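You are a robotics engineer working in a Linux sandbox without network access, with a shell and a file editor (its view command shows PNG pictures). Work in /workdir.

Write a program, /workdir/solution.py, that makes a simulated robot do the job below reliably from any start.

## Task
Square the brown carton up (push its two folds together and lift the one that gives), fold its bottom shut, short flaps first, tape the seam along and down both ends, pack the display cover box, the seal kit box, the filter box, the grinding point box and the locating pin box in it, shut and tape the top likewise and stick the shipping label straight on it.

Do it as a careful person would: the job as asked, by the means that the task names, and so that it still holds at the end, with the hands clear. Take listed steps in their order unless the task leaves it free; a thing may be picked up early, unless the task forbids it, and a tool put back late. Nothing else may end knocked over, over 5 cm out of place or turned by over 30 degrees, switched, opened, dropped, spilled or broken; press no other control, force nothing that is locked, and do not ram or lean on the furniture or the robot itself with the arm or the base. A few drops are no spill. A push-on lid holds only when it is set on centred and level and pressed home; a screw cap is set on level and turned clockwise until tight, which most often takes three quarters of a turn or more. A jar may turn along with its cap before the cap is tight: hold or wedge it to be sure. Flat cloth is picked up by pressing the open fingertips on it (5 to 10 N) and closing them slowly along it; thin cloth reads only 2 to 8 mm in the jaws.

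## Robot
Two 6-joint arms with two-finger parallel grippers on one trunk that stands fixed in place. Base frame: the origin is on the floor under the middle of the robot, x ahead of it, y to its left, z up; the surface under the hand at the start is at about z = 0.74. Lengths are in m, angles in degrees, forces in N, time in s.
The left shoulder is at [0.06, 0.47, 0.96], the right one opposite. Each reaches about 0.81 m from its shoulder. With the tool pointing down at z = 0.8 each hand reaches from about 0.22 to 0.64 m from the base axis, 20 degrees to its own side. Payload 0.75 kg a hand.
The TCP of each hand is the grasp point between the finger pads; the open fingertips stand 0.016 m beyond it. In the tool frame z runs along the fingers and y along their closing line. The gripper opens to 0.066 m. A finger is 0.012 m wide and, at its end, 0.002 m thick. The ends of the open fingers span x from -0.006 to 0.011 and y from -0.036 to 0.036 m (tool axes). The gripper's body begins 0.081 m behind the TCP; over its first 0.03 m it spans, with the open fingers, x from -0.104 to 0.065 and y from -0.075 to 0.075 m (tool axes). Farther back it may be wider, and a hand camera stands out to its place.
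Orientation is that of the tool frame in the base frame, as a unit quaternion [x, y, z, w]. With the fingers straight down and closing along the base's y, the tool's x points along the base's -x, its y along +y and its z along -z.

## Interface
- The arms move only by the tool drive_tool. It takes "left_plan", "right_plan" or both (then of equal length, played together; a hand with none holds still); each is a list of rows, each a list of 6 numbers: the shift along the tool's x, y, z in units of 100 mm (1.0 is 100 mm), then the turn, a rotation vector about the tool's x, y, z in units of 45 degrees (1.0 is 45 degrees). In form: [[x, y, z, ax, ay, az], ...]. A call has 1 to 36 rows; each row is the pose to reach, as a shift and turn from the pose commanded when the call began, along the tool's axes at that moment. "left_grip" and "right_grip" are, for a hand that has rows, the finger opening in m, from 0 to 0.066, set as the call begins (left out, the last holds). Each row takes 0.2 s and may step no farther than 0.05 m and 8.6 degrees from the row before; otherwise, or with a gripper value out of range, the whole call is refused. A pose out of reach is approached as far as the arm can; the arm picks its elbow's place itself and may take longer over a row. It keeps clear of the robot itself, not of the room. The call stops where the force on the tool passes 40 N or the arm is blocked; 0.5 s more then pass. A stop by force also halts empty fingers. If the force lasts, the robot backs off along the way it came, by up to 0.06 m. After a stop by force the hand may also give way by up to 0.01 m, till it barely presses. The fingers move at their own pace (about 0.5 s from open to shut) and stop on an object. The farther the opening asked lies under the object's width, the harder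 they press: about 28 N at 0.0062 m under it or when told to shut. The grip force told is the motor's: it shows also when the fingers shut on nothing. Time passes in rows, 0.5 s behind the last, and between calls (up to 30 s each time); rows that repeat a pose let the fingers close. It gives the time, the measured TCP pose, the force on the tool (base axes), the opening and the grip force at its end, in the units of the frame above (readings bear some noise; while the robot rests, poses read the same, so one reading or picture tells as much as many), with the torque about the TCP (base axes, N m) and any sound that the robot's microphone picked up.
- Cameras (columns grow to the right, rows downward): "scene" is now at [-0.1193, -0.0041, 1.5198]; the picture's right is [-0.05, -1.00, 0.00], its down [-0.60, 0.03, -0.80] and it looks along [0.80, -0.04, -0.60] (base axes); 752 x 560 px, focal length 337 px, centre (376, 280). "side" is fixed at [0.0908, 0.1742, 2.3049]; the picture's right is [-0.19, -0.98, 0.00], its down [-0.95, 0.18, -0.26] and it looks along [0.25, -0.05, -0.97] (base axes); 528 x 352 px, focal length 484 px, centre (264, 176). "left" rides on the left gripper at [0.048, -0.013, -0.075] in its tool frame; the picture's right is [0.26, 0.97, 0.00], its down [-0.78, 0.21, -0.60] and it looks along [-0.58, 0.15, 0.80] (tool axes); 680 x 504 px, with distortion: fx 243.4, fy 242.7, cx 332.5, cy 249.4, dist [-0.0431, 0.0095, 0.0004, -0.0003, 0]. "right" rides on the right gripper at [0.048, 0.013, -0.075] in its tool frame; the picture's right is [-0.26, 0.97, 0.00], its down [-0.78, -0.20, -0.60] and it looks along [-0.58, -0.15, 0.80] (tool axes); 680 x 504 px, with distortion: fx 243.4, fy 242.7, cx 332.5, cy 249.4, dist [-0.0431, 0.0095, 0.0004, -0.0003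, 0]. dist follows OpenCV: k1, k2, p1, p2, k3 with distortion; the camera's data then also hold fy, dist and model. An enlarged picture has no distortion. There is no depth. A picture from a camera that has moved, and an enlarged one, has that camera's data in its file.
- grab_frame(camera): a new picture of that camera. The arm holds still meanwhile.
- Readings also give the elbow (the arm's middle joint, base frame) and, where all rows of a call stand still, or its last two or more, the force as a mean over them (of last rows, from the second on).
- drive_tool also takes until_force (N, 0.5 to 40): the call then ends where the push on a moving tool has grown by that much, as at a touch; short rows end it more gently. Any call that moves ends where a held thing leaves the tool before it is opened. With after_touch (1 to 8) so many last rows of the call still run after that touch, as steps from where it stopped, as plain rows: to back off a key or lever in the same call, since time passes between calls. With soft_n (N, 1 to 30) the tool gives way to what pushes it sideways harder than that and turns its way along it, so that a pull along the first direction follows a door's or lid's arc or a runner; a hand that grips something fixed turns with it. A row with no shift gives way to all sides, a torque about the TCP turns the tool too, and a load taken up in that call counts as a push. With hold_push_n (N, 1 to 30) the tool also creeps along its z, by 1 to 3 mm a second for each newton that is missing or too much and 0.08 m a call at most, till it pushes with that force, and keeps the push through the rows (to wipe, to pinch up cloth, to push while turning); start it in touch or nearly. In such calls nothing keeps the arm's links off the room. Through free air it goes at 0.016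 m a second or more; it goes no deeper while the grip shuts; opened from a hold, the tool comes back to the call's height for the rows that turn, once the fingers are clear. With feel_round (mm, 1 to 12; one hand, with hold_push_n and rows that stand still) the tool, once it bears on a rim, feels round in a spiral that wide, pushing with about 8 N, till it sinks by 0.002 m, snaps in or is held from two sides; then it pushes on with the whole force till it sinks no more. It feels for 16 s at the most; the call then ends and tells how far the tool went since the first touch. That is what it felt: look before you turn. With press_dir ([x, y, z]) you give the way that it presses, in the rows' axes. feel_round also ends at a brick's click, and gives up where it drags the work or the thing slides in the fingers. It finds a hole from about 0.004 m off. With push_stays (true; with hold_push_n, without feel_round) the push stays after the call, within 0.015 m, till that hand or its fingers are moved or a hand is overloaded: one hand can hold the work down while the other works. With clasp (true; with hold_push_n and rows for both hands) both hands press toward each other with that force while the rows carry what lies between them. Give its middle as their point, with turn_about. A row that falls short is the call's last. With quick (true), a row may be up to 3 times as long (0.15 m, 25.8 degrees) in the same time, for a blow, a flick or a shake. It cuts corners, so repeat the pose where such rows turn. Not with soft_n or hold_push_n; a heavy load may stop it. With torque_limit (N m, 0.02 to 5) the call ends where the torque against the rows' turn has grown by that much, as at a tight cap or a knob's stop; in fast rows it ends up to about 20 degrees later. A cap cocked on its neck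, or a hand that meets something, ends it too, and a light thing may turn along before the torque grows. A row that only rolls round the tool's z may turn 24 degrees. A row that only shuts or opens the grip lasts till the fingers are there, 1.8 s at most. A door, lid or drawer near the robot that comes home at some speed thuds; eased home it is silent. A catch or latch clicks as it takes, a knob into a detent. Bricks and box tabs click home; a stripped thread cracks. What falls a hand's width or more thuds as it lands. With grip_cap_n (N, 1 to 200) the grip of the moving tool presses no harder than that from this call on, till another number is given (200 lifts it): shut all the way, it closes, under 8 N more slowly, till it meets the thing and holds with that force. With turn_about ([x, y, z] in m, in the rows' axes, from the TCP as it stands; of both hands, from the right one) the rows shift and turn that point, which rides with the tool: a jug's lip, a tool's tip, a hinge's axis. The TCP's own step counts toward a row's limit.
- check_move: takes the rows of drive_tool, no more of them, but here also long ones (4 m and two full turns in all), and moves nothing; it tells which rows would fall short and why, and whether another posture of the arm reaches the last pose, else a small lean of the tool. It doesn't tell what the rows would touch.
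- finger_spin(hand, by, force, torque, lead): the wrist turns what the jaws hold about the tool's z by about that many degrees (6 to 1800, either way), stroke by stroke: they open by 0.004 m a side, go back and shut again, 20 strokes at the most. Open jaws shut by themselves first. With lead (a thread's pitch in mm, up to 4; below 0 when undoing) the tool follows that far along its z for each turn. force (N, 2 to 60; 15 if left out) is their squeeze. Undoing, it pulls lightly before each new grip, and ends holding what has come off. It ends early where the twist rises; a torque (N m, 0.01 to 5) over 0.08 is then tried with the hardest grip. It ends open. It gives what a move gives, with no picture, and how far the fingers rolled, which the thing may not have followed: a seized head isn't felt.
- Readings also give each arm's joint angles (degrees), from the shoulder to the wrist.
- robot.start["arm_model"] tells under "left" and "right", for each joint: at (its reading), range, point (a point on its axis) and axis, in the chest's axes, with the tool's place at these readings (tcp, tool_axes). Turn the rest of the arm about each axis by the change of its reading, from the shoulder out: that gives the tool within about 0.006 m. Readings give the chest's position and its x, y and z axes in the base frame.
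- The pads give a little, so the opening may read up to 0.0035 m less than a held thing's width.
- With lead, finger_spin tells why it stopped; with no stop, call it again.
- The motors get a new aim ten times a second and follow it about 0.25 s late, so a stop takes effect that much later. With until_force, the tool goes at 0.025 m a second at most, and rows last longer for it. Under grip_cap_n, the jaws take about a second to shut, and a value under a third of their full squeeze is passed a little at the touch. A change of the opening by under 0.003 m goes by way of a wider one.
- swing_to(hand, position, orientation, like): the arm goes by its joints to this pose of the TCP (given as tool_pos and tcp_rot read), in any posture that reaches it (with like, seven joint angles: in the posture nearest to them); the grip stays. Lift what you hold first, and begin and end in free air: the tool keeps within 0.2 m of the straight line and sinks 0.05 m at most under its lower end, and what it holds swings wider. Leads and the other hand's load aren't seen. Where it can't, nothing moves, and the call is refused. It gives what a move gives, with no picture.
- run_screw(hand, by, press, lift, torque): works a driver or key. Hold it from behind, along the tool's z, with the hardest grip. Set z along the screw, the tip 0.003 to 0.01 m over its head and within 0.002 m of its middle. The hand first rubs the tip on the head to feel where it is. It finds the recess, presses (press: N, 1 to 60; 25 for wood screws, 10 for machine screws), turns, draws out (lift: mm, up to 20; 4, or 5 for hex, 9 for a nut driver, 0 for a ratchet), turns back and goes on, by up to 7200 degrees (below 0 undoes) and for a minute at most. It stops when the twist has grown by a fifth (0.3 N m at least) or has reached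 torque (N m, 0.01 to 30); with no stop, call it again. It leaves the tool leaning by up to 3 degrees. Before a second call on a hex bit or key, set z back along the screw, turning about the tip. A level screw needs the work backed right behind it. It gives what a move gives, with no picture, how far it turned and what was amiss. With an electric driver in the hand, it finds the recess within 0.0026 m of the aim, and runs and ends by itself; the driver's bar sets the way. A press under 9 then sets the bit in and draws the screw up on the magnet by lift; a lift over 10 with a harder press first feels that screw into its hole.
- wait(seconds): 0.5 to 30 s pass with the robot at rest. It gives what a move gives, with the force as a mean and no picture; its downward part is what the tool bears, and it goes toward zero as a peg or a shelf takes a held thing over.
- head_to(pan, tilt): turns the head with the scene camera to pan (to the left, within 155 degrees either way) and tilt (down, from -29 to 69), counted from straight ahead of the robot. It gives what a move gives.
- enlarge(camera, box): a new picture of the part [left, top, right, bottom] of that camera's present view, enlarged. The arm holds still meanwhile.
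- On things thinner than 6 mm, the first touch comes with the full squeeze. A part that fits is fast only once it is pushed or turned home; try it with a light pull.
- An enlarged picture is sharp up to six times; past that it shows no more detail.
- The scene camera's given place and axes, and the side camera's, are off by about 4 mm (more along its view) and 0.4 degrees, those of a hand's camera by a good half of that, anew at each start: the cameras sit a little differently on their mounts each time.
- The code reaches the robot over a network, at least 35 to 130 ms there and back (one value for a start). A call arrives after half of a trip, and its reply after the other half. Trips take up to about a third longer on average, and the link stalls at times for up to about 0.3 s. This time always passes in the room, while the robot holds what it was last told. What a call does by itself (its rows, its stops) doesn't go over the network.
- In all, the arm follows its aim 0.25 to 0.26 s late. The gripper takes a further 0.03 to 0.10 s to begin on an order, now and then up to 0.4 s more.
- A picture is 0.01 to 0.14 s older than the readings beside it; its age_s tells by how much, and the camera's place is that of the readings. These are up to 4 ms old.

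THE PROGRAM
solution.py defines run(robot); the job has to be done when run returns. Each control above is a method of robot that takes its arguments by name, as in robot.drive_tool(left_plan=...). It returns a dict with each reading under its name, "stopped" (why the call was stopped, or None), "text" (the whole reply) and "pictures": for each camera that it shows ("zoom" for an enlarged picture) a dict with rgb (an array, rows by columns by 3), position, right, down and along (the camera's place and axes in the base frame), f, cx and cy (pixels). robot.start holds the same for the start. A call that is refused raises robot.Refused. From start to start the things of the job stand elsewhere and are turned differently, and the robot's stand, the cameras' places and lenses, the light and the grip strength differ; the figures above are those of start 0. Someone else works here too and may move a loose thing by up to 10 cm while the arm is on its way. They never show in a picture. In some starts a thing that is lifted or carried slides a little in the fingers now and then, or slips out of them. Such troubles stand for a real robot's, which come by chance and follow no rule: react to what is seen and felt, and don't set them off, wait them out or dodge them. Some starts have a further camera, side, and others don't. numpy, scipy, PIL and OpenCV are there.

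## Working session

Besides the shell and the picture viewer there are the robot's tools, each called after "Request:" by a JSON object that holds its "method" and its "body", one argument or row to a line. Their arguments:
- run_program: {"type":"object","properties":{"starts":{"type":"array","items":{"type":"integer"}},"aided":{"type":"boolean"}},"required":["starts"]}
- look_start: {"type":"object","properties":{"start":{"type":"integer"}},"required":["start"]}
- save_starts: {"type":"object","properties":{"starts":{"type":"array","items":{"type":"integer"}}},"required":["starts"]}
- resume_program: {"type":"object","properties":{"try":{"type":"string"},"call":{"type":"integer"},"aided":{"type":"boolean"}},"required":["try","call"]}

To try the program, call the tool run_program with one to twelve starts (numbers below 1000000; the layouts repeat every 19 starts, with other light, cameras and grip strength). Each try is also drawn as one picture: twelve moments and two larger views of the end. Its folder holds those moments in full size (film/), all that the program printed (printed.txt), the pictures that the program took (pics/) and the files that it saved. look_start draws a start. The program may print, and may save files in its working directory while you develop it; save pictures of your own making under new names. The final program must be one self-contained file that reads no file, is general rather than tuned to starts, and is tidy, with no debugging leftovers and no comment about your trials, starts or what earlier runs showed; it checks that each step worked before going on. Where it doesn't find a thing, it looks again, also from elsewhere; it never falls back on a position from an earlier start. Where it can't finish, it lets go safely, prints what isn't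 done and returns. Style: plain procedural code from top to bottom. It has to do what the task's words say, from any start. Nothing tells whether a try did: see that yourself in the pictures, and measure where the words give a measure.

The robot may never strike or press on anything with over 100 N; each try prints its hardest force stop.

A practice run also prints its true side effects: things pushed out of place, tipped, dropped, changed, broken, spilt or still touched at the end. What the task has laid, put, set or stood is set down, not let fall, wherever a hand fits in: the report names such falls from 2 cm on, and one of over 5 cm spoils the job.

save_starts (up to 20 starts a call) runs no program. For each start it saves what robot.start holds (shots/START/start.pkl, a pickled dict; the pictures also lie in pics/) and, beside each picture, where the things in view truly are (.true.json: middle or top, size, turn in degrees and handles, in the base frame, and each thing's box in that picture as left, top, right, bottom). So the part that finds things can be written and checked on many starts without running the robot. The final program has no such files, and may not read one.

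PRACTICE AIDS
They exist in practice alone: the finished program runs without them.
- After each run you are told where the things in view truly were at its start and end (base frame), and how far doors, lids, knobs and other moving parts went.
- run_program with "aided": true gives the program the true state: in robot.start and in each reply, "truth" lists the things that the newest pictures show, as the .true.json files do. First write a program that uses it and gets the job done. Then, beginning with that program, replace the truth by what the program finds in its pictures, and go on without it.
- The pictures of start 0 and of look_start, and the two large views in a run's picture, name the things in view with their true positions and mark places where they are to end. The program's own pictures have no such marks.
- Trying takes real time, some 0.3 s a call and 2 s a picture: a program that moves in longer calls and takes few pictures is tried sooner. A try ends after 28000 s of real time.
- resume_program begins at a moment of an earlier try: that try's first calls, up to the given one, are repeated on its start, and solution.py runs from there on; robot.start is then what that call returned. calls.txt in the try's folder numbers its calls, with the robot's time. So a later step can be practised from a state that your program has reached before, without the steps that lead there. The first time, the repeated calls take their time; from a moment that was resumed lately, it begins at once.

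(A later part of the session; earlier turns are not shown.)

Request:
{"method": "run_program", "body": {
  "starts": [57,58,59,60,61,62,63,64,65,66,69,74]
}}

```text
start 57: the program ran to its end; ended at 741 s after 541 calls; force stops 0; side effects: none; picture: runs/090_start57/film.png
truly, at the start (base frame, m): brown carton middle [0.477, 0.098, 0.742], turned -82.0 degrees; display cover box middle [0.477, 0.328, 0.752], turned 59.0 degrees; brown carton inside top [0.433, 0.091, 0.818], turned -82.0 degrees; seal kit box middle [0.452, 0.477, 0.752], turned -38.0 degrees; filter box middle [0.571, 0.459, 0.758], turned 168.0 degrees; grinding point box middle [0.515, 0.562, 0.751], turned -122.0 degrees; locating pin box middle [0.475, -0.473, 0.754], turned -141.0 degrees; shipping label middle [0.675, 0.412, 0.815], turned -102.0 degrees; label feeder middle [0.7, 0.407, 0.777], turned -102.0 degrees; brown carton left wall middle [0.472, 0.132, 0.748], turned to 2.0 degrees (shut 90.0, open 0.0); brown carton left bottom flap middle [0.388, 0.121, 0.748], turned to 0.0 degrees (shut 90.0, open 0.0); brown carton left top flap middle [0.557, 0.144, 0.748], turned to 0.0 degrees (shut 90.0, open 0.0); brown carton front bottom flap middle [0.389, 0.085, 0.742], turned to 0.0 degrees (shut 90.0, open 0.0); brown carton front top flap middle [0.565, 0.11, 0.742], turned to 0.0 degrees (shut 90.0, open 0.0); red tape gun middle [0.593, -0.31, 0.769], turned 3.0 degrees
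truly, at the end (base frame, m): brown carton middle [0.35, -0.072, 0.792], turned 157.0 degrees; display cover box middle [0.382, 0.002, 0.757], turned 63.0 degrees; brown carton inside top [0.381, -0.002, 0.748], turned 157.0 degrees; seal kit box middle [0.449, -0.013, 0.76], turned -116.0 degrees; filter box middle [0.393, 0.033, 0.787], turned 64.0 degrees; grinding point box middle [0.322, 0.041, 0.758], turned -116.0 degrees; locating pin box middle [0.368, -0.029, 0.783], turned -22.0 degrees; shipping label middle [0.391, 0.035, 0.845], turned -115.0 degrees; label feeder middle [0.7, 0.407, 0.777], turned -102.0 degrees
truly, parts that move: brown carton left wall turns from 90 (shut) to 0 (open) degrees: 2 at the start, 2 to 135 on the way, 87.4 at the end; brown carton left bottom flap turns from 90 (shut) to 0 (open) degrees: 0 at the start, 0 to 148.3 on the way, 89.7 at the end; brown carton left top flap turns from 90 (shut) to 0 (open) degrees: 0 at the start, -1 to 150.8 on the way, 91.5 at the end; brown carton front bottom flap turns from 90 (shut) to 0 (open) degrees: 0 at the start, -1.1 to 90.4 on the way, 90 at the end; brown carton front top flap turns from 90 (shut) to 0 (open) degrees: 0 at the start, -115.1 to 90.4 on the way, 90.1 at the end; brown carton back bottom flap turns from 90 (shut) to 0 (open) degrees: 0 at the start, 0 to 90.3 on the way, 90 at the end; brown carton back wall turns from 90 (shut) to 0 (open) degrees: 178 at the start, 45 to 178 on the way, 92.6 at the end; brown carton back top flap turns from 90 (shut) to 0 (open) degrees: 0 at the start, -115.3 to 90.3 on the way, 90.3 at the end

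start 58: the program ran to its end; ended at 724 s after 523 calls; force stops 0; side effects: none; picture: runs/090_start58/film.png
truly, at the start (base frame, m): display cover box middle [0.549, 0.441, 0.752], turned 48.0 degrees; brown carton inside top [0.444, 0.165, 0.818], turned -87.0 degrees; seal kit box middle [0.703, 0.211, 0.752], turned 19.0 degrees; filter box middle [0.455, 0.586, 0.758], turned 146.0 degrees; grinding point box middle [0.44, 0.333, 0.751], turned 132.0 degrees; locating pin box middle [0.478, -0.398, 0.754], turned -130.0 degrees; shipping label middle [0.673, 0.417, 0.815], turned -80.0 degrees; brown carton back bottom flap middle [0.408, 0.013, 0.751], turned to 0.0 degrees (shut 90.0, open 0.0); brown carton left bottom flap middle [0.402, 0.198, 0.748], turned to 0.0 degrees (shut 90.0, open 0.0); brown carton back wall middle [0.497, 0.018, 0.751], turned to 178.0 degrees (shut 90.0, open 0.0); brown carton front bottom flap middle [0.4, 0.163, 0.742], turned to 0.0 degrees (shut 90.0, open 0.0); brown carton left wall middle [0.487, 0.202, 0.748], turned to 2.0 degrees (shut 90.0, open 0.0); brown carton left top flap middle [0.572, 0.207, 0.748], turned to 0.0 degrees (shut 90.0, open 0.0); brown carton back top flap middle [0.585, 0.022, 0.751], turned to 0.0 degrees (shut 90.0, open 0.0)
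truly, at the end (base frame, m): brown carton middle [0.357, -0.07, 0.792], turned 156.0 degrees; display cover box middle [0.391, 0.002, 0.755], turned 67.0 degrees; brown carton inside top [0.388, 0.0, 0.748], turned 156.0 degrees; seal kit box middle [0.453, -0.009, 0.76], turned -23.0 degrees; filter box middle [0.399, 0.03, 0.785], turned 67.0 degrees; grinding point box middle [0.328, 0.043, 0.758], turned 66.0 degrees; locating pin box middle [0.376, -0.026, 0.781], turned -24.0 degrees; shipping label middle [0.396, 0.035, 0.845], turned -113.0 degrees; label feeder middle [0.699, 0.421, 0.777], turned -80.0 degrees
truly, parts that move: brown carton back bottom flap turns from 90 (shut) to 0 (open) degrees: 0 at the start, 0 to 90.3 on the way, 90 at the end; brown carton left bottom flap turns from 90 (shut) to 0 (open) degrees: 0 at the start, 0 to 148.7 on the way, 89.7 at the end; brown carton back wall turns from 90 (shut) to 0 (open) degrees: 178 at the start, 45 to 178 on the way, 92.6 at the end; brown carton front bottom flap turns from 90 (shut) to 0 (open) degrees: 0 at the start, -0.2 to 90.4 on the way, 90 at the end; brown carton left wall turns from 90 (shut) to 0 (open) degrees: 2 at the start, 2 to 135 on the way, 87.4 at the end; brown carton left top flap turns from 90 (shut) to 0 (open) degrees: 0 at the start, 0 to 150.8 on the way, 91.5 at the end; brown carton back top flap turns from 90 (shut) to 0 (open) degrees: 0 at the start, -116.4 to 90.3 on the way, 90.3 at the end; brown carton front top flap turns from 90 (shut) to 0 (open) degrees: 0 at the start, -115.2 to 90.4 on the way, 90.2 at the end

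start 59: the program ran to its end; ended at 690 s after 518 calls; force stops 0; side effects: none; picture: runs/090_start59/film.png
truly, at the start (base frame, m): brown carton middle [0.465, 0.125, 0.742], turned -90.0 degrees; display cover box middle [0.344, 0.31, 0.752], turned -98.0 degrees; brown carton inside top [0.42, 0.125, 0.818], turned -90.0 degrees; seal kit box middle [0.67, 0.221, 0.752], turned -18.0 degrees; filter box middle [0.489, 0.428, 0.758], turned -147.0 degrees; grinding point box middle [0.357, 0.568, 0.751], turned 152.0 degrees; locating pin box middle [0.484, -0.443, 0.754], turned -180.0 degrees; shipping label middle [0.6, 0.37, 0.815], turned -90.0 degrees; label feeder middle [0.626, 0.37, 0.777], turned -90.0 degrees; brown carton left bottom flap middle [0.38, 0.16, 0.748], turned to 0.0 degrees (shut 90.0, open 0.0); red tape gun middle [0.489, -0.276, 0.769], turned 10.0 degrees; brown carton left wall middle [0.465, 0.16, 0.748], turned to 2.0 degrees (shut 90.0, open 0.0); brown carton left top flap middle [0.55, 0.16, 0.748], turned to 0.0 degrees (shut 90.0, open 0.0); brown carton front bottom flap middle [0.376, 0.125, 0.742], turned to 0.0 degrees (shut 90.0, open 0.0); brown carton front top flap middle [0.554, 0.125, 0.742], turned to 0.0 degrees (shut 90.0, open 0.0)
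truly, at the end (base frame, m): brown carton middle [0.354, -0.062, 0.792], turned 157.0 degrees; display cover box middle [0.383, 0.008, 0.757], turned -117.0 degrees; brown carton inside top [0.384, 0.008, 0.748], turned 157.0 degrees; seal kit box middle [0.45, 0.0, 0.76], turned -27.0 degrees; filter box middle [0.399, 0.037, 0.788], turned -115.0 degrees; grinding point box middle [0.329, 0.047, 0.758], turned 64.0 degrees; locating pin box middle [0.377, -0.027, 0.782], turned 161.0 degrees; shipping label middle [0.393, 0.039, 0.845], turned -114.0 degrees; label feeder middle [0.626, 0.37, 0.777], turned -90.0 degrees; red tape gun middle [0.497, -0.272, 0.769], turned 14.0 degrees
truly, parts that move: brown carton left bottom flap turns from 90 (shut) to 0 (open) degrees: 0 at the start, 0 to 148.2 on the way, 89.7 at the end; brown carton left wall turns from 90 (shut) to 0 (open) degrees: 2 at the start, 2 to 135 on the way, 88.1 at the end; brown carton left top flap turns from 90 (shut) to 0 (open) degrees: 0 at the start, 0 to 150.8 on the way, 91.5 at the end; brown carton front bottom flap turns from 90 (shut) to 0 (open) degrees: 0 at the start, -0.7 to 90.4 on the way, 90 at the end; brown carton front top flap turns from 90 (shut) to 0 (open) degrees: 0 at the start, -116.9 to 90.7 on the way, 90.3 at the end; brown carton back bottom flap turns from 90 (shut) to 0 (open) degrees: 0 at the start, 0 to 90.3 on the way, 90 at the end; brown carton back wall turns from 90 (shut) to 0 (open) degrees: 178 at the start, 45 to 178 on the way, 91.9 at the end; brown carton back top flap turns from 90 (shut) to 0 (open) degrees: 0 at the start, -117.8 to 90.5 on the way, 90.4 at the end

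start 60: the program ran to its end; ended at 742 s after 525 calls; force stops 0; side effects: none; picture: runs/090_start60/film.png
truly, at the start (base frame, m): brown carton middle [0.462, 0.083, 0.742], turned -81.0 degrees; display cover box middle [0.542, 0.395, 0.752], turned 147.0 degrees; brown carton inside top [0.418, 0.076, 0.818], turned -81.0 degrees; seal kit box middle [0.595, 0.288, 0.752], turned -13.0 degrees; filter box middle [0.68, 0.16, 0.758], turned 85.0 degrees; grinding point box middle [0.583, 0.532, 0.751], turned -148.0 degrees; locating pin box middle [0.517, -0.459, 0.754], turned -40.0 degrees; shipping label middle [0.709, 0.37, 0.815], turned -80.0 degrees; brown carton back bottom flap middle [0.396, -0.079, 0.751], turned to 0.0 degrees (shut 90.0, open 0.0); brown carton front bottom flap middle [0.374, 0.069, 0.742], turned to 0.0 degrees (shut 90.0, open 0.0); brown carton left bottom flap middle [0.373, 0.105, 0.748], turned to 0.0 degrees (shut 90.0, open 0.0); brown carton back wall middle [0.484, -0.066, 0.751], turned to 178.0 degrees (shut 90.0, open 0.0); brown carton left wall middle [0.457, 0.117, 0.748], turned to 2.0 degrees (shut 90.0, open 0.0); brown carton left top flap middle [0.54, 0.13, 0.748], turned to 0.0 degrees (shut 90.0, open 0.0); brown carton back top flap middle [0.572, -0.052, 0.751], turned to 0.0 degrees (shut 90.0, open 0.0); brown carton front top flap middle [0.55, 0.096, 0.742], turned to 0.0 degrees (shut 90.0, open 0.0)
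truly, at the end (base frame, m): brown carton middle [0.386, -0.067, 0.792], turned 157.0 degrees; display cover box middle [0.419, 0.007, 0.757], turned 62.0 degrees; brown carton inside top [0.416, 0.004, 0.748], turned 157.0 degrees; seal kit box middle [0.484, -0.004, 0.76], turned -29.0 degrees; filter box middle [0.427, 0.039, 0.787], turned 62.0 degrees; grinding point box middle [0.361, 0.043, 0.758], turned 62.0 degrees; locating pin box middle [0.404, -0.03, 0.783], turned -21.0 degrees; shipping label middle [0.426, 0.036, 0.845], turned -116.0 degrees
truly, parts that move: brown carton back bottom flap turns from 90 (shut) to 0 (open) degrees: 0 at the start, 0 to 90.3 on the way, 90 at the end; brown carton front bottom flap turns from 90 (shut) to 0 (open) degrees: 0 at the start, -0.6 to 90.4 on the way, 90 at the end; brown carton left bottom flap turns from 90 (shut) to 0 (open) degrees: 0 at the start, 0 to 147.6 on the way, 89.7 at the end; brown carton back wall turns from 90 (shut) to 0 (open) degrees: 178 at the start, 45 to 178 on the way, 92 at the end; brown carton left wall turns from 90 (shut) to 0 (open) degrees: 2 at the start, 2 to 135 on the way, 88 at the end; brown carton left top flap turns from 90 (shut) to 0 (open) degrees: 0 at the start, 0 to 150.9 on the way, 91.5 at the end; brown carton back top flap turns from 90 (shut) to 0 (open) degrees: 0 at the start, -116.3 to 90.4 on the way, 90.3 at the end; brown carton front top flap turns from 90 (shut) to 0 (open) degrees: 0 at the start, -117.3 to 90.6 on the way, 90.3 at the end

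start 61: the program ran to its end; ended at 674 s after 544 calls; force stops 0; side effects: none; picture: runs/090_start61/film.png
truly, at the start (base frame, m): brown carton middle [0.43, 0.108, 0.742], turned -76.0 degrees; display cover box middle [0.411, 0.339, 0.752], turned 91.0 degrees; brown carton inside top [0.387, 0.097, 0.818], turned -76.0 degrees; seal kit box middle [0.406, 0.563, 0.752], turned 169.0 degrees; filter box middle [0.53, 0.32, 0.758], turned -117.0 degrees; grinding point box middle [0.512, 0.51, 0.751], turned -171.0 degrees; locating pin box middle [0.477, -0.409, 0.754], turned 41.0 degrees; shipping label middle [0.695, 0.338, 0.815], turned -82.0 degrees; brown carton front bottom flap middle [0.344, 0.087, 0.742], turned to 0.0 degrees (shut 90.0, open 0.0); brown carton back bottom flap middle [0.379, -0.059, 0.751], turned to 0.0 degrees (shut 90.0, open 0.0); brown carton left bottom flap middle [0.34, 0.122, 0.748], turned to 0.0 degrees (shut 90.0, open 0.0); brown carton left wall middle [0.422, 0.142, 0.748], turned to 2.0 degrees (shut 90.0, open 0.0); brown carton back wall middle [0.466, -0.038, 0.751], turned to 178.0 degrees (shut 90.0, open 0.0); brown carton left top flap middle [0.505, 0.162, 0.748], turned to 0.0 degrees (shut 90.0, open 0.0); brown carton front top flap middle [0.517, 0.129, 0.742], turned to 0.0 degrees (shut 90.0, open 0.0); brown carton back top flap middle [0.552, -0.017, 0.751], turned to 0.0 degrees (shut 90.0, open 0.0)
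truly, at the end (base frame, m): brown carton middle [0.349, -0.107, 0.866], turned -19.0 degrees; display cover box middle [0.411, 0.339, 0.752], turned 91.0 degrees; brown carton inside top [0.374, -0.035, 0.911], turned -19.0 degrees; seal kit box middle [0.406, 0.563, 0.752], turned 169.0 degrees; filter box middle [0.53, 0.32, 0.758], turned -117.0 degrees; grinding point box middle [0.512, 0.51, 0.751], turned -171.0 degrees; locating pin box middle [0.477, -0.409, 0.754], turned 41.0 degrees; shipping label middle [0.695, 0.338, 0.815], turned -82.0 degrees
truly, parts that move: brown carton front bottom flap turns from 90 (shut) to 0 (open) degrees: 0 at the start, -0.6 to 90.4 on the way, 89.2 at the end; brown carton back bottom flap turns from 90 (shut) to 0 (open) degrees: 0 at the start, 0 to 90.3 on the way, 90.3 at the end; brown carton left bottom flap turns from 90 (shut) to 0 (open) degrees: 0 at the start, 0 to 149.2 on the way, 90.1 at the end; brown carton left wall turns from 90 (shut) to 0 (open) degrees: 2 at the start, 2 to 135 on the way, 87.4 at the end; brown carton back wall turns from 90 (shut) to 0 (open) degrees: 178 at the start, 45 to 178 on the way, 92.6 at the end; brown carton left top flap turns from 90 (shut) to 0 (open) degrees: 0 at the start, -0.4 to 0 on the way, -0.3 at the end; brown carton front top flap turns from 90 (shut) to 0 (open) degrees: 0 at the start, -0.9 to 1.2 on the way, 0.4 at the end; brown carton back top flap turns from 90 (shut) to 0 (open) degrees: 0 at the start, -3.8 to 1 on the way, 0.3 at the end

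start 62: the program ran to its end; ended at 724 s after 532 calls; force stops 0; side effects: none; picture: runs/090_start62/film.png
truly, at the start (base frame, m): brown carton middle [0.395, 0.077, 0.742], turned -82.0 degrees; display cover box middle [0.472, 0.318, 0.752], turned -164.0 degrees; brown carton inside top [0.351, 0.07, 0.818], turned -82.0 degrees; seal kit box middle [0.377, 0.444, 0.752], turned 110.0 degrees; filter box middle [0.346, 0.322, 0.758], turned 103.0 degrees; grinding point box middle [0.402, 0.533, 0.751], turned 24.0 degrees; locating pin box middle [0.341, -0.448, 0.754], turned -9.0 degrees; shipping label middle [0.682, 0.29, 0.815], turned -117.0 degrees; brown carton back bottom flap middle [0.328, -0.084, 0.751], turned to 0.0 degrees (shut 90.0, open 0.0); brown carton front bottom flap middle [0.307, 0.064, 0.742], turned to 0.0 degrees (shut 90.0, open 0.0); brown carton left bottom flap middle [0.306, 0.099, 0.748], turned to 0.0 degrees (shut 90.0, open 0.0); brown carton back wall middle [0.416, -0.072, 0.751], turned to 178.0 degrees (shut 90.0, open 0.0); brown carton left wall middle [0.39, 0.111, 0.748], turned to 2.0 degrees (shut 90.0, open 0.0); brown carton back top flap middle [0.504, -0.059, 0.751], turned to 0.0 degrees (shut 90.0, open 0.0); brown carton front top flap middle [0.483, 0.09, 0.742], turned to 0.0 degrees (shut 90.0, open 0.0); brown carton left top flap middle [0.474, 0.124, 0.748], turned to 0.0 degrees (shut 90.0, open 0.0)
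truly, at the end (base frame, m): brown carton middle [0.346, -0.065, 0.792], turned 157.0 degrees; display cover box middle [0.373, 0.009, 0.755], turned -111.0 degrees; brown carton inside top [0.375, 0.005, 0.748], turned 157.0 degrees; seal kit box middle [0.441, -0.004, 0.76], turned 69.0 degrees; filter box middle [0.385, 0.04, 0.785], turned 69.0 degrees; grinding point box middle [0.317, 0.046, 0.758], turned -111.0 degrees; locating pin box middle [0.355, -0.026, 0.781], turned -24.0 degrees; shipping label middle [0.386, 0.041, 0.846], turned -111.0 degrees; red tape gun middle [0.539, -0.293, 0.769], turned -11.0 degrees
truly, parts that move: brown carton back bottom flap turns from 90 (shut) to 0 (open) degrees: 0 at the start, 0 to 90.3 on the way, 90 at the end; brown carton front bottom flap turns from 90 (shut) to 0 (open) degrees: 0 at the start, 0 to 90.3 on the way, 90 at the end; brown carton left bottom flap turns from 90 (shut) to 0 (open) degrees: 0 at the start, 0 to 148.5 on the way, 89.7 at the end; brown carton back wall turns from 90 (shut) to 0 (open) degrees: 178 at the start, 45 to 178 on the way, 92.2 at the end; brown carton left wall turns from 90 (shut) to 0 (open) degrees: 2 at the start, 2 to 135 on the way, 87.8 at the end; brown carton back top flap turns from 90 (shut) to 0 (open) degrees: 0 at the start, -114.6 to 90.3 on the way, 90.3 at the end; brown carton front top flap turns from 90 (shut) to 0 (open) degrees: 0 at the start, -113.8 to 90.3 on the way, 90.1 at the end; brown carton left top flap turns from 90 (shut) to 0 (open) degrees: 0 at the start, 0 to 149.5 on the way, 90.3 at the end

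start 63: the program ran to its end; ended at 1003 s after 728 calls; force stops 1, the hardest at 41 N; side effects: none; picture: runs/090_start63/film.png
truly, at the start (base frame, m): brown carton middle [0.465, 0.125, 0.742], turned -90.0 degrees; display cover box middle [0.365, 0.35, 0.752], turned -90.0 degrees; brown carton inside top [0.42, 0.125, 0.818], turned -90.0 degrees; seal kit box middle [0.402, 0.515, 0.752], turned 23.0 degrees; filter box middle [0.654, 0.24, 0.758], turned 138.0 degrees; grinding point box middle [0.444, 0.39, 0.751], turned 73.0 degrees; locating pin box middle [0.373, -0.477, 0.754], turned 142.0 degrees; shipping label middle [0.6, 0.37, 0.815], turned -90.0 degrees; brown carton back bottom flap middle [0.376, -0.025, 0.751], turned to 0.0 degrees (shut 90.0, open 0.0); brown carton back wall middle [0.465, -0.025, 0.751], turned to 178.0 degrees (shut 90.0, open 0.0); brown carton front bottom flap middle [0.376, 0.125, 0.742], turned to 0.0 degrees (shut 90.0, open 0.0); brown carton left bottom flap middle [0.38, 0.16, 0.748], turned to 0.0 degrees (shut 90.0, open 0.0); label feeder middle [0.626, 0.37, 0.777], turned -90.0 degrees; brown carton left wall middle [0.465, 0.16, 0.748], turned to 2.0 degrees (shut 90.0, open 0.0); brown carton back top flap middle [0.554, -0.025, 0.751], turned to 0.0 degrees (shut 90.0, open 0.0); brown carton front top flap middle [0.554, 0.125, 0.742], turned to 0.0 degrees (shut 90.0, open 0.0)
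truly, at the end (base frame, m): brown carton middle [0.316, -0.024, 0.792], turned 145.0 degrees; display cover box middle [0.359, 0.041, 0.755], turned -121.0 degrees; seal kit box middle [0.424, 0.015, 0.76], turned -30.0 degrees; filter box middle [0.38, 0.067, 0.785], turned 60.0 degrees; grinding point box middle [0.315, 0.088, 0.758], turned 60.0 degrees; locating pin box middle [0.343, 0.015, 0.781], turned 143.0 degrees; shipping label middle [0.375, 0.068, 0.846], turned -122.0 degrees; label feeder middle [0.626, 0.37, 0.777], turned -90.0 degrees; red tape gun middle [0.504, -0.279, 0.769], turned 8.0 degrees
truly, parts that move: brown carton back bottom flap turns from 90 (shut) to 0 (open) degrees: 0 at the start, 0 to 90.3 on the way, 90 at the end; brown carton back wall turns from 90 (shut) to 0 (open) degrees: 178 at the start, 45 to 178 on the way, 92.3 at the end; brown carton front bottom flap turns from 90 (shut) to 0 (open) degrees: 0 at the start, 0 to 90.3 on the way, 90 at the end; brown carton left bottom flap turns from 90 (shut) to 0 (open) degrees: 0 at the start, 0 to 147.9 on the way, 89.7 at the end; brown carton left wall turns from 90 (shut) to 0 (open) degrees: 2 at the start, 2 to 135 on the way, 87.7 at the end; brown carton back top flap turns from 90 (shut) to 0 (open) degrees: 0 at the start, -119.2 to 90.4 on the way, 89.4 at the end; brown carton front top flap turns from 90 (shut) to 0 (open) degrees: 0 at the start, -119.7 to 90.4 on the way, 88.8 at the end; brown carton left top flap turns from 90 (shut) to 0 (open) degrees: 0 at the start, 0 to 150.9 on the way, 91.2 at the end

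start 64: the program ran to its end; ended at 720 s after 524 calls; force stops 0; side effects: none; picture: runs/090_start64/film.png
truly, at the start (base frame, m): brown carton middle [0.371, 0.109, 0.742], turned -76.0 degrees; display cover box middle [0.329, 0.357, 0.752], turned 135.0 degrees; brown carton inside top [0.327, 0.098, 0.818], turned -76.0 degrees; seal kit box middle [0.508, 0.529, 0.752], turned 23.0 degrees; filter box middle [0.439, 0.35, 0.758], turned -18.0 degrees; grinding point box middle [0.333, 0.599, 0.751], turned -13.0 degrees; locating pin box middle [0.335, -0.425, 0.754], turned 119.0 degrees; shipping label middle [0.614, 0.334, 0.815], turned -80.0 degrees; brown carton front bottom flap middle [0.284, 0.087, 0.742], turned to 0.0 degrees (shut 90.0, open 0.0); brown carton left bottom flap middle [0.28, 0.122, 0.748], turned to 0.0 degrees (shut 90.0, open 0.0); brown carton back bottom flap middle [0.321, -0.058, 0.751], turned to 0.0 degrees (shut 90.0, open 0.0); brown carton left wall middle [0.362, 0.143, 0.748], turned to 2.0 degrees (shut 90.0, open 0.0); brown carton back wall middle [0.407, -0.037, 0.751], turned to 178.0 degrees (shut 90.0, open 0.0); brown carton front top flap middle [0.457, 0.13, 0.742], turned to 0.0 degrees (shut 90.0, open 0.0); brown carton left top flap middle [0.444, 0.163, 0.748], turned to 0.0 degrees (shut 90.0, open 0.0); brown carton back top flap middle [0.493, -0.015, 0.751], turned to 0.0 degrees (shut 90.0, open 0.0)
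truly, at the end (base frame, m): brown carton middle [0.355, -0.065, 0.792], turned 158.0 degrees; display cover box middle [0.381, 0.007, 0.755], turned 70.0 degrees; seal kit box middle [0.447, -0.001, 0.76], turned -20.0 degrees; filter box middle [0.396, 0.042, 0.785], turned -110.0 degrees; grinding point box middle [0.326, 0.044, 0.758], turned -111.0 degrees; locating pin box middle [0.37, -0.024, 0.781], turned 162.0 degrees; shipping label middle [0.392, 0.041, 0.845], turned -110.0 degrees; red tape gun middle [0.45, -0.275, 0.769], turned 9.0 degrees; label feeder middle [0.64, 0.338, 0.777], turned -80.0 degrees
truly, parts that move: brown carton front bottom flap turns from 90 (shut) to 0 (open) degrees: 0 at the start, -1 to 90.4 on the way, 90 at the end; brown carton left bottom flap turns from 90 (shut) to 0 (open) degrees: 0 at the start, 0 to 148.5 on the way, 89.7 at the end; brown carton back bottom flap turns from 90 (shut) to 0 (open) degrees: 0 at the start, 0 to 90.3 on the way, 90 at the end; brown carton left wall turns from 90 (shut) to 0 (open) degrees: 2 at the start, 2 to 135 on the way, 87.7 at the end; brown carton back wall turns from 90 (shut) to 0 (open) degrees: 178 at the start, 45 to 178 on the way, 92.3 at the end; brown carton front top flap turns from 90 (shut) to 0 (open) degrees: 0 at the start, -118.4 to 90.4 on the way, 90.2 at the end; brown carton left top flap turns from 90 (shut) to 0 (open) degrees: 0 at the start, 0 to 150.8 on the way, 91.3 at the end; brown carton back top flap turns from 90 (shut) to 0 (open) degrees: 0 at the start, -115.6 to 90.4 on the way, 90.3 at the end

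start 65: the program ran to its end; ended at 837 s after 633 calls; force stops 0; side effects: none; picture: runs/090_start65/film.png
truly, at the start (base frame, m): brown carton middle [0.326, 0.074, 0.742], turned -93.0 degrees; display cover box middle [0.287, 0.354, 0.752], turned 143.0 degrees; brown carton inside top [0.281, 0.077, 0.818], turned -93.0 degrees; seal kit box middle [0.412, 0.31, 0.752], turned 110.0 degrees; filter box middle [0.281, 0.502, 0.758], turned 167.0 degrees; grinding point box middle [0.397, 0.41, 0.751], turned 158.0 degrees; locating pin box middle [0.263, -0.501, 0.754], turned 116.0 degrees; shipping label middle [0.521, 0.345, 0.815], turned -65.0 degrees; brown carton back wall middle [0.317, -0.075, 0.751], turned to 178.0 degrees (shut 90.0, open 0.0); brown carton back bottom flap middle [0.228, -0.07, 0.751], turned to 0.0 degrees (shut 90.0, open 0.0); brown carton front bottom flap middle [0.237, 0.08, 0.742], turned to 0.0 degrees (shut 90.0, open 0.0); brown carton left wall middle [0.328, 0.109, 0.748], turned to 2.0 degrees (shut 90.0, open 0.0); brown carton left bottom flap middle [0.243, 0.115, 0.748], turned to 0.0 degrees (shut 90.0, open 0.0); brown carton back top flap middle [0.405, -0.081, 0.751], turned to 0.0 degrees (shut 90.0, open 0.0); brown carton front top flap middle [0.414, 0.069, 0.742], turned to 0.0 degrees (shut 90.0, open 0.0); brown carton left top flap middle [0.413, 0.104, 0.748], turned to 0.0 degrees (shut 90.0, open 0.0)
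truly, at the end (base frame, m): brown carton middle [0.353, -0.063, 0.792], turned 155.0 degrees; display cover box middle [0.383, 0.006, 0.755], turned 64.0 degrees; brown carton inside top [0.385, 0.006, 0.748], turned 155.0 degrees; seal kit box middle [0.452, -0.006, 0.76], turned 64.0 degrees; filter box middle [0.4, 0.04, 0.785], turned 64.0 degrees; grinding point box middle [0.33, 0.049, 0.758], turned -116.0 degrees; locating pin box middle [0.37, -0.023, 0.781], turned 157.0 degrees; shipping label middle [0.395, 0.04, 0.845], turned -115.0 degrees; red tape gun middle [0.459, -0.346, 0.769], turned 3.0 degrees; label feeder middle [0.544, 0.357, 0.777], turned -65.0 degrees
truly, parts that move: brown carton back wall turns from 90 (shut) to 0 (open) degrees: 178 at the start, 45 to 178 on the way, 92.2 at the end; brown carton back bottom flap turns from 90 (shut) to 0 (open) degrees: 0 at the start, 0 to 90.3 on the way, 90 at the end; brown carton front bottom flap turns from 90 (shut) to 0 (open) degrees: 0 at the start, -0.5 to 90.4 on the way, 90 at the end; brown carton left wall turns from 90 (shut) to 0 (open) degrees: 2 at the start, 2 to 135 on the way, 87.8 at the end; brown carton left bottom flap turns from 90 (shut) to 0 (open) degrees: 0 at the start, 0 to 148.5 on the way, 89.7 at the end; brown carton back top flap turns from 90 (shut) to 0 (open) degrees: 0 at the start, -114.3 to 90.3 on the way, 90.3 at the end; brown carton front top flap turns from 90 (shut) to 0 (open) degrees: 0 at the start, -116.1 to 90.5 on the way, 90.2 at the end; brown carton left top flap turns from 90 (shut) to 0 (open) degrees: 0 at the start, 0 to 150.5 on the way, 91.2 at the end

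start 66: the program ran to its end; ended at 75 s after 79 calls; force stops 0; side effects: none; picture: runs/090_start66/film.png
truly, at the start (base frame, m): brown carton middle [0.365, 0.125, 0.742], turned -90.0 degrees; display cover box middle [0.272, 0.505, 0.752], turned -140.0 degrees; brown carton inside top [0.32, 0.125, 0.818], turned -90.0 degrees; seal kit box middle [0.482, 0.479, 0.752], turned 111.0 degrees; filter box middle [0.377, 0.296, 0.758], turned -62.0 degrees; grinding point box middle [0.383, 0.47, 0.751], turned 166.0 degrees; locating pin box middle [0.348, -0.465, 0.754], turned 28.0 degrees; shipping label middle [0.5, 0.37, 0.815], turned -90.0 degrees; brown carton back bottom flap middle [0.276, -0.025, 0.751], turned to 0.0 degrees (shut 90.0, open 0.0); brown carton back wall middle [0.365, -0.025, 0.751], turned to 178.0 degrees (shut 90.0, open 0.0); brown carton front bottom flap middle [0.276, 0.125, 0.742], turned to 0.0 degrees (shut 90.0, open 0.0); brown carton left bottom flap middle [0.28, 0.16, 0.748], turned to 0.0 degrees (shut 90.0, open 0.0); brown carton left wall middle [0.365, 0.16, 0.748], turned to 2.0 degrees (shut 90.0, open 0.0); brown carton back top flap middle [0.454, -0.025, 0.751], turned to 0.0 degrees (shut 90.0, open 0.0); brown carton front top flap middle [0.454, 0.125, 0.742], turned to 0.0 degrees (shut 90.0, open 0.0); brown carton left top flap middle [0.45, 0.16, 0.748], turned to 0.0 degrees (shut 90.0, open 0.0)
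truly, at the end (base frame, m): brown carton middle [0.365, 0.125, 0.742], turned -90.0 degrees; display cover box middle [0.272, 0.505, 0.752], turned -140.0 degrees; brown carton inside top [0.32, 0.125, 0.818], turned -90.0 degrees; seal kit box middle [0.482, 0.479, 0.752], turned 111.0 degrees; filter box middle [0.377, 0.296, 0.758], turned -62.0 degrees; grinding point box middle [0.383, 0.47, 0.751], turned 166.0 degrees; locating pin box middle [0.348, -0.465, 0.754], turned 28.0 degrees; shipping label middle [0.5, 0.37, 0.815], turned -90.0 degrees; label feeder middle [0.526, 0.37, 0.777], turned -90.0 degrees; red tape gun middle [0.389, -0.276, 0.769], turned 10.0 degrees
truly, parts that move: brown carton back bottom flap turns from 90 (shut) to 0 (open) degrees: 0 at the start, 0 to 0 on the way, 0 at the end; brown carton back wall turns from 90 (shut) to 0 (open) degrees: 178 at the start, 178 to 178 on the way, 178 at the end; brown carton front bottom flap turns from 90 (shut) to 0 (open) degrees: 0 at the start, 0 to 0 on the way, 0 at the end; brown carton left bottom flap turns from 90 (shut) to 0 (open) degrees: 0 at the start, 0 to 0 on the way, 0 at the end; brown carton left wall turns from 90 (shut) to 0 (open) degrees: 2 at the start, 2 to 2 on the way, 2 at the end; brown carton back top flap turns from 90 (shut) to 0 (open) degrees: 0 at the start, 0 to 0 on the way, 0 at the end; brown carton front top flap turns from 90 (shut) to 0 (open) degrees: 0 at the start, 0 to 0 on the way, 0 at the end; brown carton left top flap turns from 90 (shut) to 0 (open) degrees: 0 at the start, 0 to 0 on the way, 0 at the end

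start 69: the program ran to its end; ended at 751 s after 536 calls; force stops 0; side effects: none; picture: runs/090_start69/film.png
truly, at the start (base frame, m): brown carton middle [0.465, 0.125, 0.742], turned -90.0 degrees; display cover box middle [0.383, 0.32, 0.752], turned -40.0 degrees; brown carton inside top [0.42, 0.125, 0.818], turned -90.0 degrees; seal kit box middle [0.651, 0.262, 0.752], turned 109.0 degrees; filter box middle [0.344, 0.464, 0.758], turned -49.0 degrees; grinding point box middle [0.521, 0.486, 0.751], turned -145.0 degrees; locating pin box middle [0.466, -0.43, 0.754], turned 52.0 degrees; shipping label middle [0.6, 0.37, 0.815], turned -90.0 degrees; brown carton back bottom flap middle [0.376, -0.025, 0.751], turned to 0.0 degrees (shut 90.0, open 0.0); brown carton front bottom flap middle [0.376, 0.125, 0.742], turned to 0.0 degrees (shut 90.0, open 0.0); brown carton back wall middle [0.465, -0.025, 0.751], turned to 178.0 degrees (shut 90.0, open 0.0); brown carton left bottom flap middle [0.38, 0.16, 0.748], turned to 0.0 degrees (shut 90.0, open 0.0); brown carton left wall middle [0.465, 0.16, 0.748], turned to 2.0 degrees (shut 90.0, open 0.0); label feeder middle [0.626, 0.37, 0.777], turned -90.0 degrees; brown carton back top flap middle [0.554, -0.025, 0.751], turned to 0.0 degrees (shut 90.0, open 0.0); brown carton front top flap middle [0.554, 0.125, 0.742], turned to 0.0 degrees (shut 90.0, open 0.0)
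truly, at the end (base frame, m): brown carton middle [0.353, -0.063, 0.792], turned 155.0 degrees; display cover box middle [0.387, 0.008, 0.757], turned -117.0 degrees; brown carton inside top [0.385, 0.006, 0.748], turned 155.0 degrees; seal kit box middle [0.453, -0.005, 0.76], turned -118.0 degrees; filter box middle [0.402, 0.041, 0.789], turned -118.0 degrees; grinding point box middle [0.335, 0.048, 0.758], turned 62.0 degrees; locating pin box middle [0.372, -0.026, 0.782], turned 151.0 degrees; shipping label middle [0.396, 0.039, 0.845], turned -116.0 degrees; label feeder middle [0.626, 0.37, 0.777], turned -90.0 degrees; red tape gun middle [0.498, -0.277, 0.769], turned 8.0 degrees
truly, parts that move: brown carton back bottom flap turns from 90 (shut) to 0 (open) degrees: 0 at the start, 0 to 90.3 on the way, 90 at the end; brown carton front bottom flap turns from 90 (shut) to 0 (open) degrees: 0 at the start, 0 to 90.4 on the way, 90 at the end; brown carton back wall turns from 90 (shut) to 0 (open) degrees: 178 at the start, 45 to 178 on the way, 92.4 at the end; brown carton left bottom flap turns from 90 (shut) to 0 (open) degrees: 0 at the start, 0 to 148.6 on the way, 89.7 at the end; brown carton left wall turns from 90 (shut) to 0 (open) degrees: 2 at the start, 2 to 135 on the way, 87.6 at the end; brown carton back top flap turns from 90 (shut) to 0 (open) degrees: 0 at the start, -119.9 to 90.4 on the way, 90.3 at the end; brown carton front top flap turns from 90 (shut) to 0 (open) degrees: 0 at the start, -118.5 to 90.5 on the way, 90.2 at the end; brown carton left top flap turns from 90 (shut) to 0 (open) degrees: 0 at the start, 0 to 150.7 on the way, 91.1 at the end

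start 74: the program ran to its end; ended at 206 s after 161 calls; force stops 0; side effects: none; picture: runs/090_start74/film.png
truly, at the start (base frame, m): brown carton middle [0.437, 0.112, 0.742], turned -87.0 degrees; display cover box middle [0.492, 0.309, 0.752], turned -161.0 degrees; brown carton inside top [0.392, 0.109, 0.818], turned -87.0 degrees; seal kit box middle [0.536, 0.424, 0.752], turned 140.0 degrees; filter box middle [0.518, 0.53, 0.758], turned -127.0 degrees; grinding point box middle [0.382, 0.364, 0.751], turned -30.0 degrees; locating pin box middle [0.553, -0.531, 0.754], turned -135.0 degrees; shipping label middle [0.683, 0.262, 0.815], turned -69.0 degrees; brown carton back bottom flap middle [0.356, -0.043, 0.751], turned to 0.0 degrees (shut 90.0, open 0.0); brown carton back wall middle [0.444, -0.038, 0.751], turned to 178.0 degrees (shut 90.0, open 0.0); brown carton front bottom flap middle [0.348, 0.107, 0.742], turned to 0.0 degrees (shut 90.0, open 0.0); brown carton back top flap middle [0.533, -0.034, 0.751], turned to 0.0 degrees (shut 90.0, open 0.0); brown carton left bottom flap middle [0.35, 0.142, 0.748], turned to 0.0 degrees (shut 90.0, open 0.0); brown carton left wall middle [0.435, 0.147, 0.748], turned to 2.0 degrees (shut 90.0, open 0.0); brown carton front top flap middle [0.525, 0.116, 0.742], turned to 0.0 degrees (shut 90.0, open 0.0); brown carton left top flap middle [0.52, 0.151, 0.748], turned to 0.0 degrees (shut 90.0, open 0.0)
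truly, at the end (base frame, m): brown carton middle [0.41, -0.003, 0.742], turned -90.0 degrees; display cover box middle [0.492, 0.309, 0.752], turned -161.0 degrees; seal kit box middle [0.536, 0.424, 0.752], turned 140.0 degrees; filter box middle [0.518, 0.53, 0.758], turned -127.0 degrees; grinding point box middle [0.382, 0.364, 0.751], turned -30.0 degrees; locating pin box middle [0.553, -0.531, 0.754], turned -135.0 degrees; shipping label middle [0.683, 0.262, 0.815], turned -69.0 degrees; red tape gun middle [0.616, -0.333, 0.769], turned 18.0 degrees
truly, parts that move: brown carton back bottom flap turns from 90 (shut) to 0 (open) degrees: 0 at the start, 0 to 0 on the way, 0 at the end; brown carton back wall turns from 90 (shut) to 0 (open) degrees: 178 at the start, 45 to 178 on the way, 87.6 at the end; brown carton front bottom flap turns from 90 (shut) to 0 (open) degrees: 0 at the start, 0 to 0.1 on the way, 0.1 at the end; brown carton back top flap turns from 90 (shut) to 0 (open) degrees: 0 at the start, 0 to 0 on the way, 0 at the end; brown carton left bottom flap turns from 90 (shut) to 0 (open) degrees: 0 at the start, 0 to 0 on the way, -0 at the end; brown carton left wall turns from 90 (shut) to 0 (open) degrees: 2 at the start, 2 to 135 on the way, 92.4 at the end; brown carton front top flap turns from 90 (shut) to 0 (open) degrees: 0 at the start, 0 to 0 on the way, 0 at the end; brown carton left top flap turns from 90 (shut) to 0 (open) degrees: 0 at the start, 0 to 0 on the way, -0 at the end
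```

```bash
cd /workdir; cp -r src /tmp/src_090; for s in 57 58 59 60 61 62 63 64 65 66 69 74; do echo "== $s: $(grep -E "TAPED|FAILED|near wall|Stopped|^STOP|REFUSED|LABEL|LANDED|SKEW|^gun off" runs/090_start$s/log.txt | cut -c1-70 | tr '\n' ';')"; done
```

```text
== 57: near wall -0.04 True;TAPED True;gun off [ 0.0113 -0.0008  0.    ] 1.905713646482127;near wall -0.046 True;TAPED True;gun off [ 0.0108 -0.0014  0.    ] 2.0856607563826;LABEL [-0.0001  0.0069 -0.844 ] -2.755737874070249;
== 58: near wall -0.04 True;TAPED True;gun off [0.0096 0.0006 0.    ] -2.4793458259783394;near wall -0.027 True;TAPED True;gun off [0.0052 0.0045 0.    ] -0.3415375587198355;LABEL [ 0.0054  0.0006 -0.844 ] -0.8271329033544035;
== 59: near wall -0.04 True;TAPED True;gun off [ 0.013  -0.0099  0.    ] 7.248768658287727;near wall -0.034 True;TAPED True;gun off [ 0.0108 -0.0031  0.    ] 4.48716855677416;LABEL [-0.0007  0.001  -0.844 ] 177.6596693174776;
== 60: near wall -0.04 True;TAPED True;gun off [ 0.0036 -0.0012  0.    ] 3.337144259639947;near wall -0.04 True;TAPED True;gun off [ 0.012  -0.0028  0.    ] 1.887678999923211;LABEL [-0.0009  0.0017 -0.844 ] -4.209073555696836;
== 61: near wall -0.04 True;TAPED False;gun off [ 0.0107 -0.0042  0.    ] 2.593492019978175;near wall -0.04 True;TAPED False;gun off [ 0.0095 -0.0016  0.    ] 1.5840843628306516;near wall -0.034 True;TAPED False;gun off [ 0.0127 -0.001   0.    ] 1.5790664793370155;near wall -0.034 True;TAPED False;gun off [ 0.0126 -0.0026  0.    ] 2.445127589199622;Stopped: the tape does not hold. Not done: taping the bottom, packing,;
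== 62: near wall -0.04 True;TAPED True;gun off [0.0094 0.0031 0.    ] -1.608847333436267;near wall -0.04 True;TAPED True;gun off [0.0088 0.0035 0.    ] -3.1568356805787365;REFUSED it found no way there; nothing moved [ 71.  16. 116.  82. -44.;REFUSED it found no way there; nothing moved [-17.  -8. 107.  -0.  81.;LABEL [ 0.0013  0.0043 -0.844 ] 0.7059862562577557;
== 63: near wall -0.027 True;TAPED True;gun off [ 0.0146 -0.0001  0.    ] -2.130958698398402;STOP 451 drive_tool stopped in row 6 (left hand): the force on the too;STRIP FAILED;TAPED False;gun off [0.0074 0.0013 0.    ] -1.116437260133603;STRIP FAILED;TAPED False;gun off [0.0058 0.0012 0.    ] -1.0623995260157155;STRIP FAILED;TAPED False;gun off [0.0085 0.0028 0.    ] -1.4429177895595746;near wall -0.04 True;TAPED True;gun off [0.0144 0.0006 0.    ] -2.2201153669846665;LABEL [ 0.0012  0.0029 -0.844 ] 183.3411096735201;
== 64: near wall -0.04 True;TAPED True;gun off [ 0.0116 -0.0004  0.    ] 3.152070999900152;near wall -0.052 True;TAPED True;gun off [ 0.009  -0.0025  0.    ] 4.132040486971967;LABEL [-0.0012  0.0038 -0.844 ] 180.0890889046513;
== 65: near wall -0.04 True;TAPED True;gun off [ 0.016  -0.0035  0.    ] 2.3226466003106543;LANDED ON BOX;LANDED ON BOX;LANDED ON BOX;LANDED ON BOX;LANDED ON BOX;LANDED ON BOX;LANDED ON BOX;LANDED ON BOX;LANDED ON BOX;LANDED ON BOX;near wall -0.04 True;TAPED True;gun off [ 0.0114 -0.0041  0.    ] 1.4442043411935686;LABEL [-0.0011  0.0037 -0.844 ] 178.3421985812321;
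== 66: Stopped: the filter box is not to be seen. Not done: finding the thing;
== 69: near wall -0.04 True;TAPED True;gun off [0.0077 0.0013 0.    ] -2.1242746515626454;REFUSED it found no way there; nothing moved [  55.   40.   49.  -12. ;near wall -0.052 True;TAPED True;gun off [0.0078 0.0024 0.    ] -2.18664336877878;LABEL [ 0.0005  0.0018 -0.844 ] 178.23693275750904;
== 74: SKEWED;Stopped: the carton is not to be seen. Not done: shutting the bottom, ;
```

```bash
cd /workdir; grep -h "tape shows" runs/090_start*/log.txt | cut -c1-110; echo; cat runs/090_start66/log.txt | tail -22 | cut -c1-200; echo; tail -40 runs/090_start74/log.txt | cut -c1-200; ls runs/090_start74/*.jpg runs/090_start66/*.jpg | tr '\n' ' '; grep "MARK taped" runs/090_start61/log.txt
```

```text
tape shows [0.13 0.12 0.12 0.14 0.14 0.15 0.17 0.18 0.2  0.23 0.25 0.34 0.31]
tape shows [0.16 0.16 0.17 0.14 0.14 0.15 0.18 0.18 0.2  0.22 0.25 0.3  0.32]
tape shows [0.18 0.16 0.19 0.2  0.2  0.22 0.23 0.23 0.24 0.26 0.27 0.35 0.32]
tape shows [0.2  0.19 0.2  0.18 0.2  0.2  0.2  0.2  0.23 0.26 0.29 0.31 0.31]
tape shows [0.2  0.17 0.16 0.17 0.18 0.21 0.22 0.22 0.26 0.28 0.29 0.35 0.35]
tape shows [0.21 0.19 0.18 0.17 0.19 0.19 0.22 0.23 0.26 0.28 0.29 0.33 0.31]
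tape shows [0.19 0.18 0.21 0.22 0.23 0.25 0.27 0.27 0.29 0.31 0.3  0.35 0.31]
tape shows [0.19 0.18 0.19 0.2  0.22 0.23 0.25 0.27 0.27 0.28 0.31 0.29 0.31]
tape shows [0.06 0.04 0.04 0.06 0.06 0.06 0.04 0.06 0.11 0.13 0.17 0.36 0.34]
tape shows [0.07 0.04 0.05 0.06 0.06 0.06 0.04 0.06 0.1  0.13 0.16 0.36 0.32]
tape shows [0.05 0.04 0.04 0.06 0.05 0.06 0.03 0.05 0.1  0.13 0.16 0.36 0.34]
tape shows [0.05 0.03 0.03 0.05 0.05 0.05 0.03 0.05 0.1  0.13 0.16 0.38 0.34]
tape shows [0.2  0.16 0.16 0.18 0.19 0.21 0.22 0.23 0.25 0.27 0.29 0.35 0.32]
tape shows [0.2  0.18 0.18 0.17 0.18 0.2  0.22 0.22 0.23 0.26 0.29 0.31 0.31]
tape shows [0.19 0.19 0.21 0.22 0.22 0.24 0.25 0.25 0.26 0.28 0.28 0.34 0.32]
tape shows [0.2  0.18 0.18 0.18 0.18 0.18 0.19 0.2  0.22 0.23 0.25 0.27 0.28]
tape shows [0.19 0.19 0.2  0.23 0.25 0.26 0.27 0.27 0.28 0.28 0.31 0.35 0.35]
tape shows [0.18 0.19 0.21 0.21 0.23 0.24 0.26 0.27 0.28 0.29 0.31 0.36 0.35]
tape shows [0.21 0.22 0.23 0.25 0.26 0.28 0.29 0.28 0.28 0.3  0.3  0.35 0.35]
tape shows [0.2  0.21 0.23 0.24 0.25 0.26 0.28 0.27 0.29 0.3  0.3  0.35 0.36]
tape shows [0.16 0.15 0.16 0.19 0.2  0.21 0.22 0.22 0.25 0.28 0.28 0.32 0.32]
tape shows [0.17 0.16 0.17 0.17 0.2  0.2  0.22 0.22 0.24 0.26 0.28 0.32 0.32]

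calib 18 {'left': array([ 0.1941, -0.0595,  0.1326, -0.144 , -0.234 ,  0.    ]), 'right': array([ 0.3404,  0.1442, -0.0717, -0.5344, -0.0082, -0.    ])} [ 0.0014  0.0001 -0.0063  0.1581 -0.0803 -0.434
asides [-0.0017 -0.0026 -0.002 ]
asides [ 0.0005 -0.0002  0.0002]
block white [ 0.2721  0.5043 40.1745] 0.54
block green [ 0.482   0.4783 21.5262] 0.63
block yellow [  0.3777   0.2918 104.553 ] 0.22
block yellow [ 0.3433  0.2839 91.3127] 0.13
block yellow [  0.3774   0.2914 102.5209] 0.21
block yellow [  0.3596   0.2915 -32.0074] 0.14
Stopped: the filter box is not to be seen. Not done: finding the things, squaring up, shutting the bottom, taping the bottom, packing, shutting the top, taping the top, labelling.

match [  0.3995  -0.0175 -87.2802  92.9263] 0.226
match [  0.3998  -0.019  -87.518   93.5311] 0.225
 
MARK squaring up 102 t 116.0
 
clamped l tip [0.389 0.097 0.82 ] err [-1.  1.  3.] rot [ 0.2 -0.6 -0.5] F [-2. 15.  2.] w 0.0298 q [  30.   32.  115.   99.   47. -142.]
clamped r tip [ 0.402 -0.135  0.819] err [ 2. -0. -0.] rot [ 0.  -0.2 -0.1] F [ -5. -14.   1.] w 0.0298 q [  23.   33.  113.   89.   54. -140.]
 
match [  0.3997  -0.0109 -87.1047  84.9554] 0.205
match [  0.3999  -0.01   -86.8238  84.761 ] 0.211
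SKEWED
match [  0.3993  -0.0116 -87.1857  84.9592] 0.219
match [  0.3989  -0.0135 -87.2906  85.6873] 0.22
 
82 l tip [0.397 0.101 0.751] err [-3. -8.  5.] rot [-0.6 -0.5 -0.3] F [-5.  6.  3.] w 0.0 q [ 36.  38. 103.  63.  32. -18.]
82 r tip [ 0.396 -0.119  0.895] err [-4.  4. -4.] rot [-0.3  0.4  0.8] F [ 6.  1. -1.] w 0.0304 q [35. 20. 98. 33. 49. 16.]
133 l tip [0.401 0.207 0.947] err [ 1. -1.  1.] rot [ 0.3  0.1 -0.2] F [ 2. -1. -2.] w 0.0 q [ 22.   8. 107.  39.  58.   3.]
133 r tip [ 0.404 -0.012  0.85 ] err [  5. -12. -11.] rot [-1.7  0.6 -0.7] F [-6. -7.  2.] w 0.0301 q [45. 37. 78. 27. 48. 31.]
 
88 l tip [0.402 0.208 0.949] err [ 2. -1.  3.] rot [ 0.2 -0.3 -0. ] F [ 2. -1. -1.] w 0.0 q [ 22.   8. 106.  39.  58.   3.]
88 r tip [ 0.398 -0.108  0.898] err [-1. -0. -3.] rot [-0.1  0.4  0.1] F [ 5.  6. -2.] w 0.0301 q [36. 21. 96. 32. 49. 18.]
 
match [  0.4013  -0.0075 -89.5851  93.0817] 0.215
match [  0.4016   0.0216 -89.3076  82.0881] 0.225
 
82 l tip [0.402 0.102 0.753] err [ 2. -6.  7.] rot [-0.9 -0.3  0.3] F [-4.  6.  4.] w 0.0 q [ 35.  38. 103.  62.  32. -17.]
82 r tip [ 0.394 -0.119  0.896] err [-5.  4. -3.] rot [-0.4  0.3  0.6] F [ 6.  3. -2.] w 0.0304 q [36. 19. 99. 33. 49. 16.]
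133 l tip [0.401 0.209 0.947] err [1. 1. 1.] rot [0.3 0.2 0. ] F [ 1.  0. -3.] w 0.0 q [ 22.   8. 107.  39.  58.   3.]
133 r tip [ 0.406 -0.013  0.849] err [  6. -13. -11.] rot [-1.5  0.6 -0.3] F [-6. -6.  0.] w 0.0301 q [45. 37. 78. 27. 48. 30.]
 
88 l tip [0.403 0.209 0.95 ] err [3. 1. 4.] rot [ 0.2 -0.2  0.1] F [ 2. -1. -2.] w 0.0 q [ 22.   8. 106.  39.  58.   3.]
88 r tip [ 0.399 -0.108  0.897] err [-1. -1. -3.] rot [-0.4  0.6 -0.1] F [ 6.  6. -1.] w 0.0301 q [36. 21. 96. 32. 50. 19.]
 
match [  0.4044  -0.0036 -89.7502  93.37  ] 0.224
match [  0.421   -0.0863 -90.1961  11.0946] 0.129
match [  0.405   -0.0066 -88.8516  92.8634] 0.225
match [  0.4217  -0.0945 -89.0298  10.    ] 0.137
match [  0.4049   0.0013 -89.7438  92.8099] 0.223
match [  0.4475  -0.0899 -89.0131  30.3194] 0.107
Stopped: the carton is not to be seen. Not done: shutting the bottom, taping the bottom, packing, shutting the top, taping the top, labelling.
runs/090_start66/s0061.jpg runs/090_start66/s0062.jpg runs/090_start66/s0063.jpg runs/090_start66/s0065.jpg runs/090_start66/s0069.jpg runs/090_start66/s0073.jpg runs/090_start74/s0061.jpg runs/090_start74/s0062.jpg runs/090_start74/s0063.jpg runs/090_start74/s0064.jpg runs/090_start74/s0065.jpg runs/090_start74/s0066.jpg runs/090_start74/s0067.jpg runs/090_start74/s0068.jpg runs/090_start74/s0069.jpg runs/090_start74/s0071.jpg runs/090_start74/s0095.jpg runs/090_start74/s0096.jpg runs/090_start74/s0099.jpg runs/090_start74/s0100.jpg runs/090_start74/s0111.jpg runs/090_start74/s0112.jpg runs/090_start74/s0115.jpg runs/090_start74/s0116.jpg runs/090_start74/s0130.jpg runs/090_start74/s0131.jpg runs/090_start74/s0146.jpg runs/090_start74/s0147.jpg runs/090_start74/s0150.jpg runs/090_start74/s0151.jpg runs/090_start74/s0154.jpg runs/090_start74/s0155.jpg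 MARK taped 236 t 298.7
MARK taped 336 t 416.9
MARK taped 431 t 530.6
MARK taped 527 t 645.4
```

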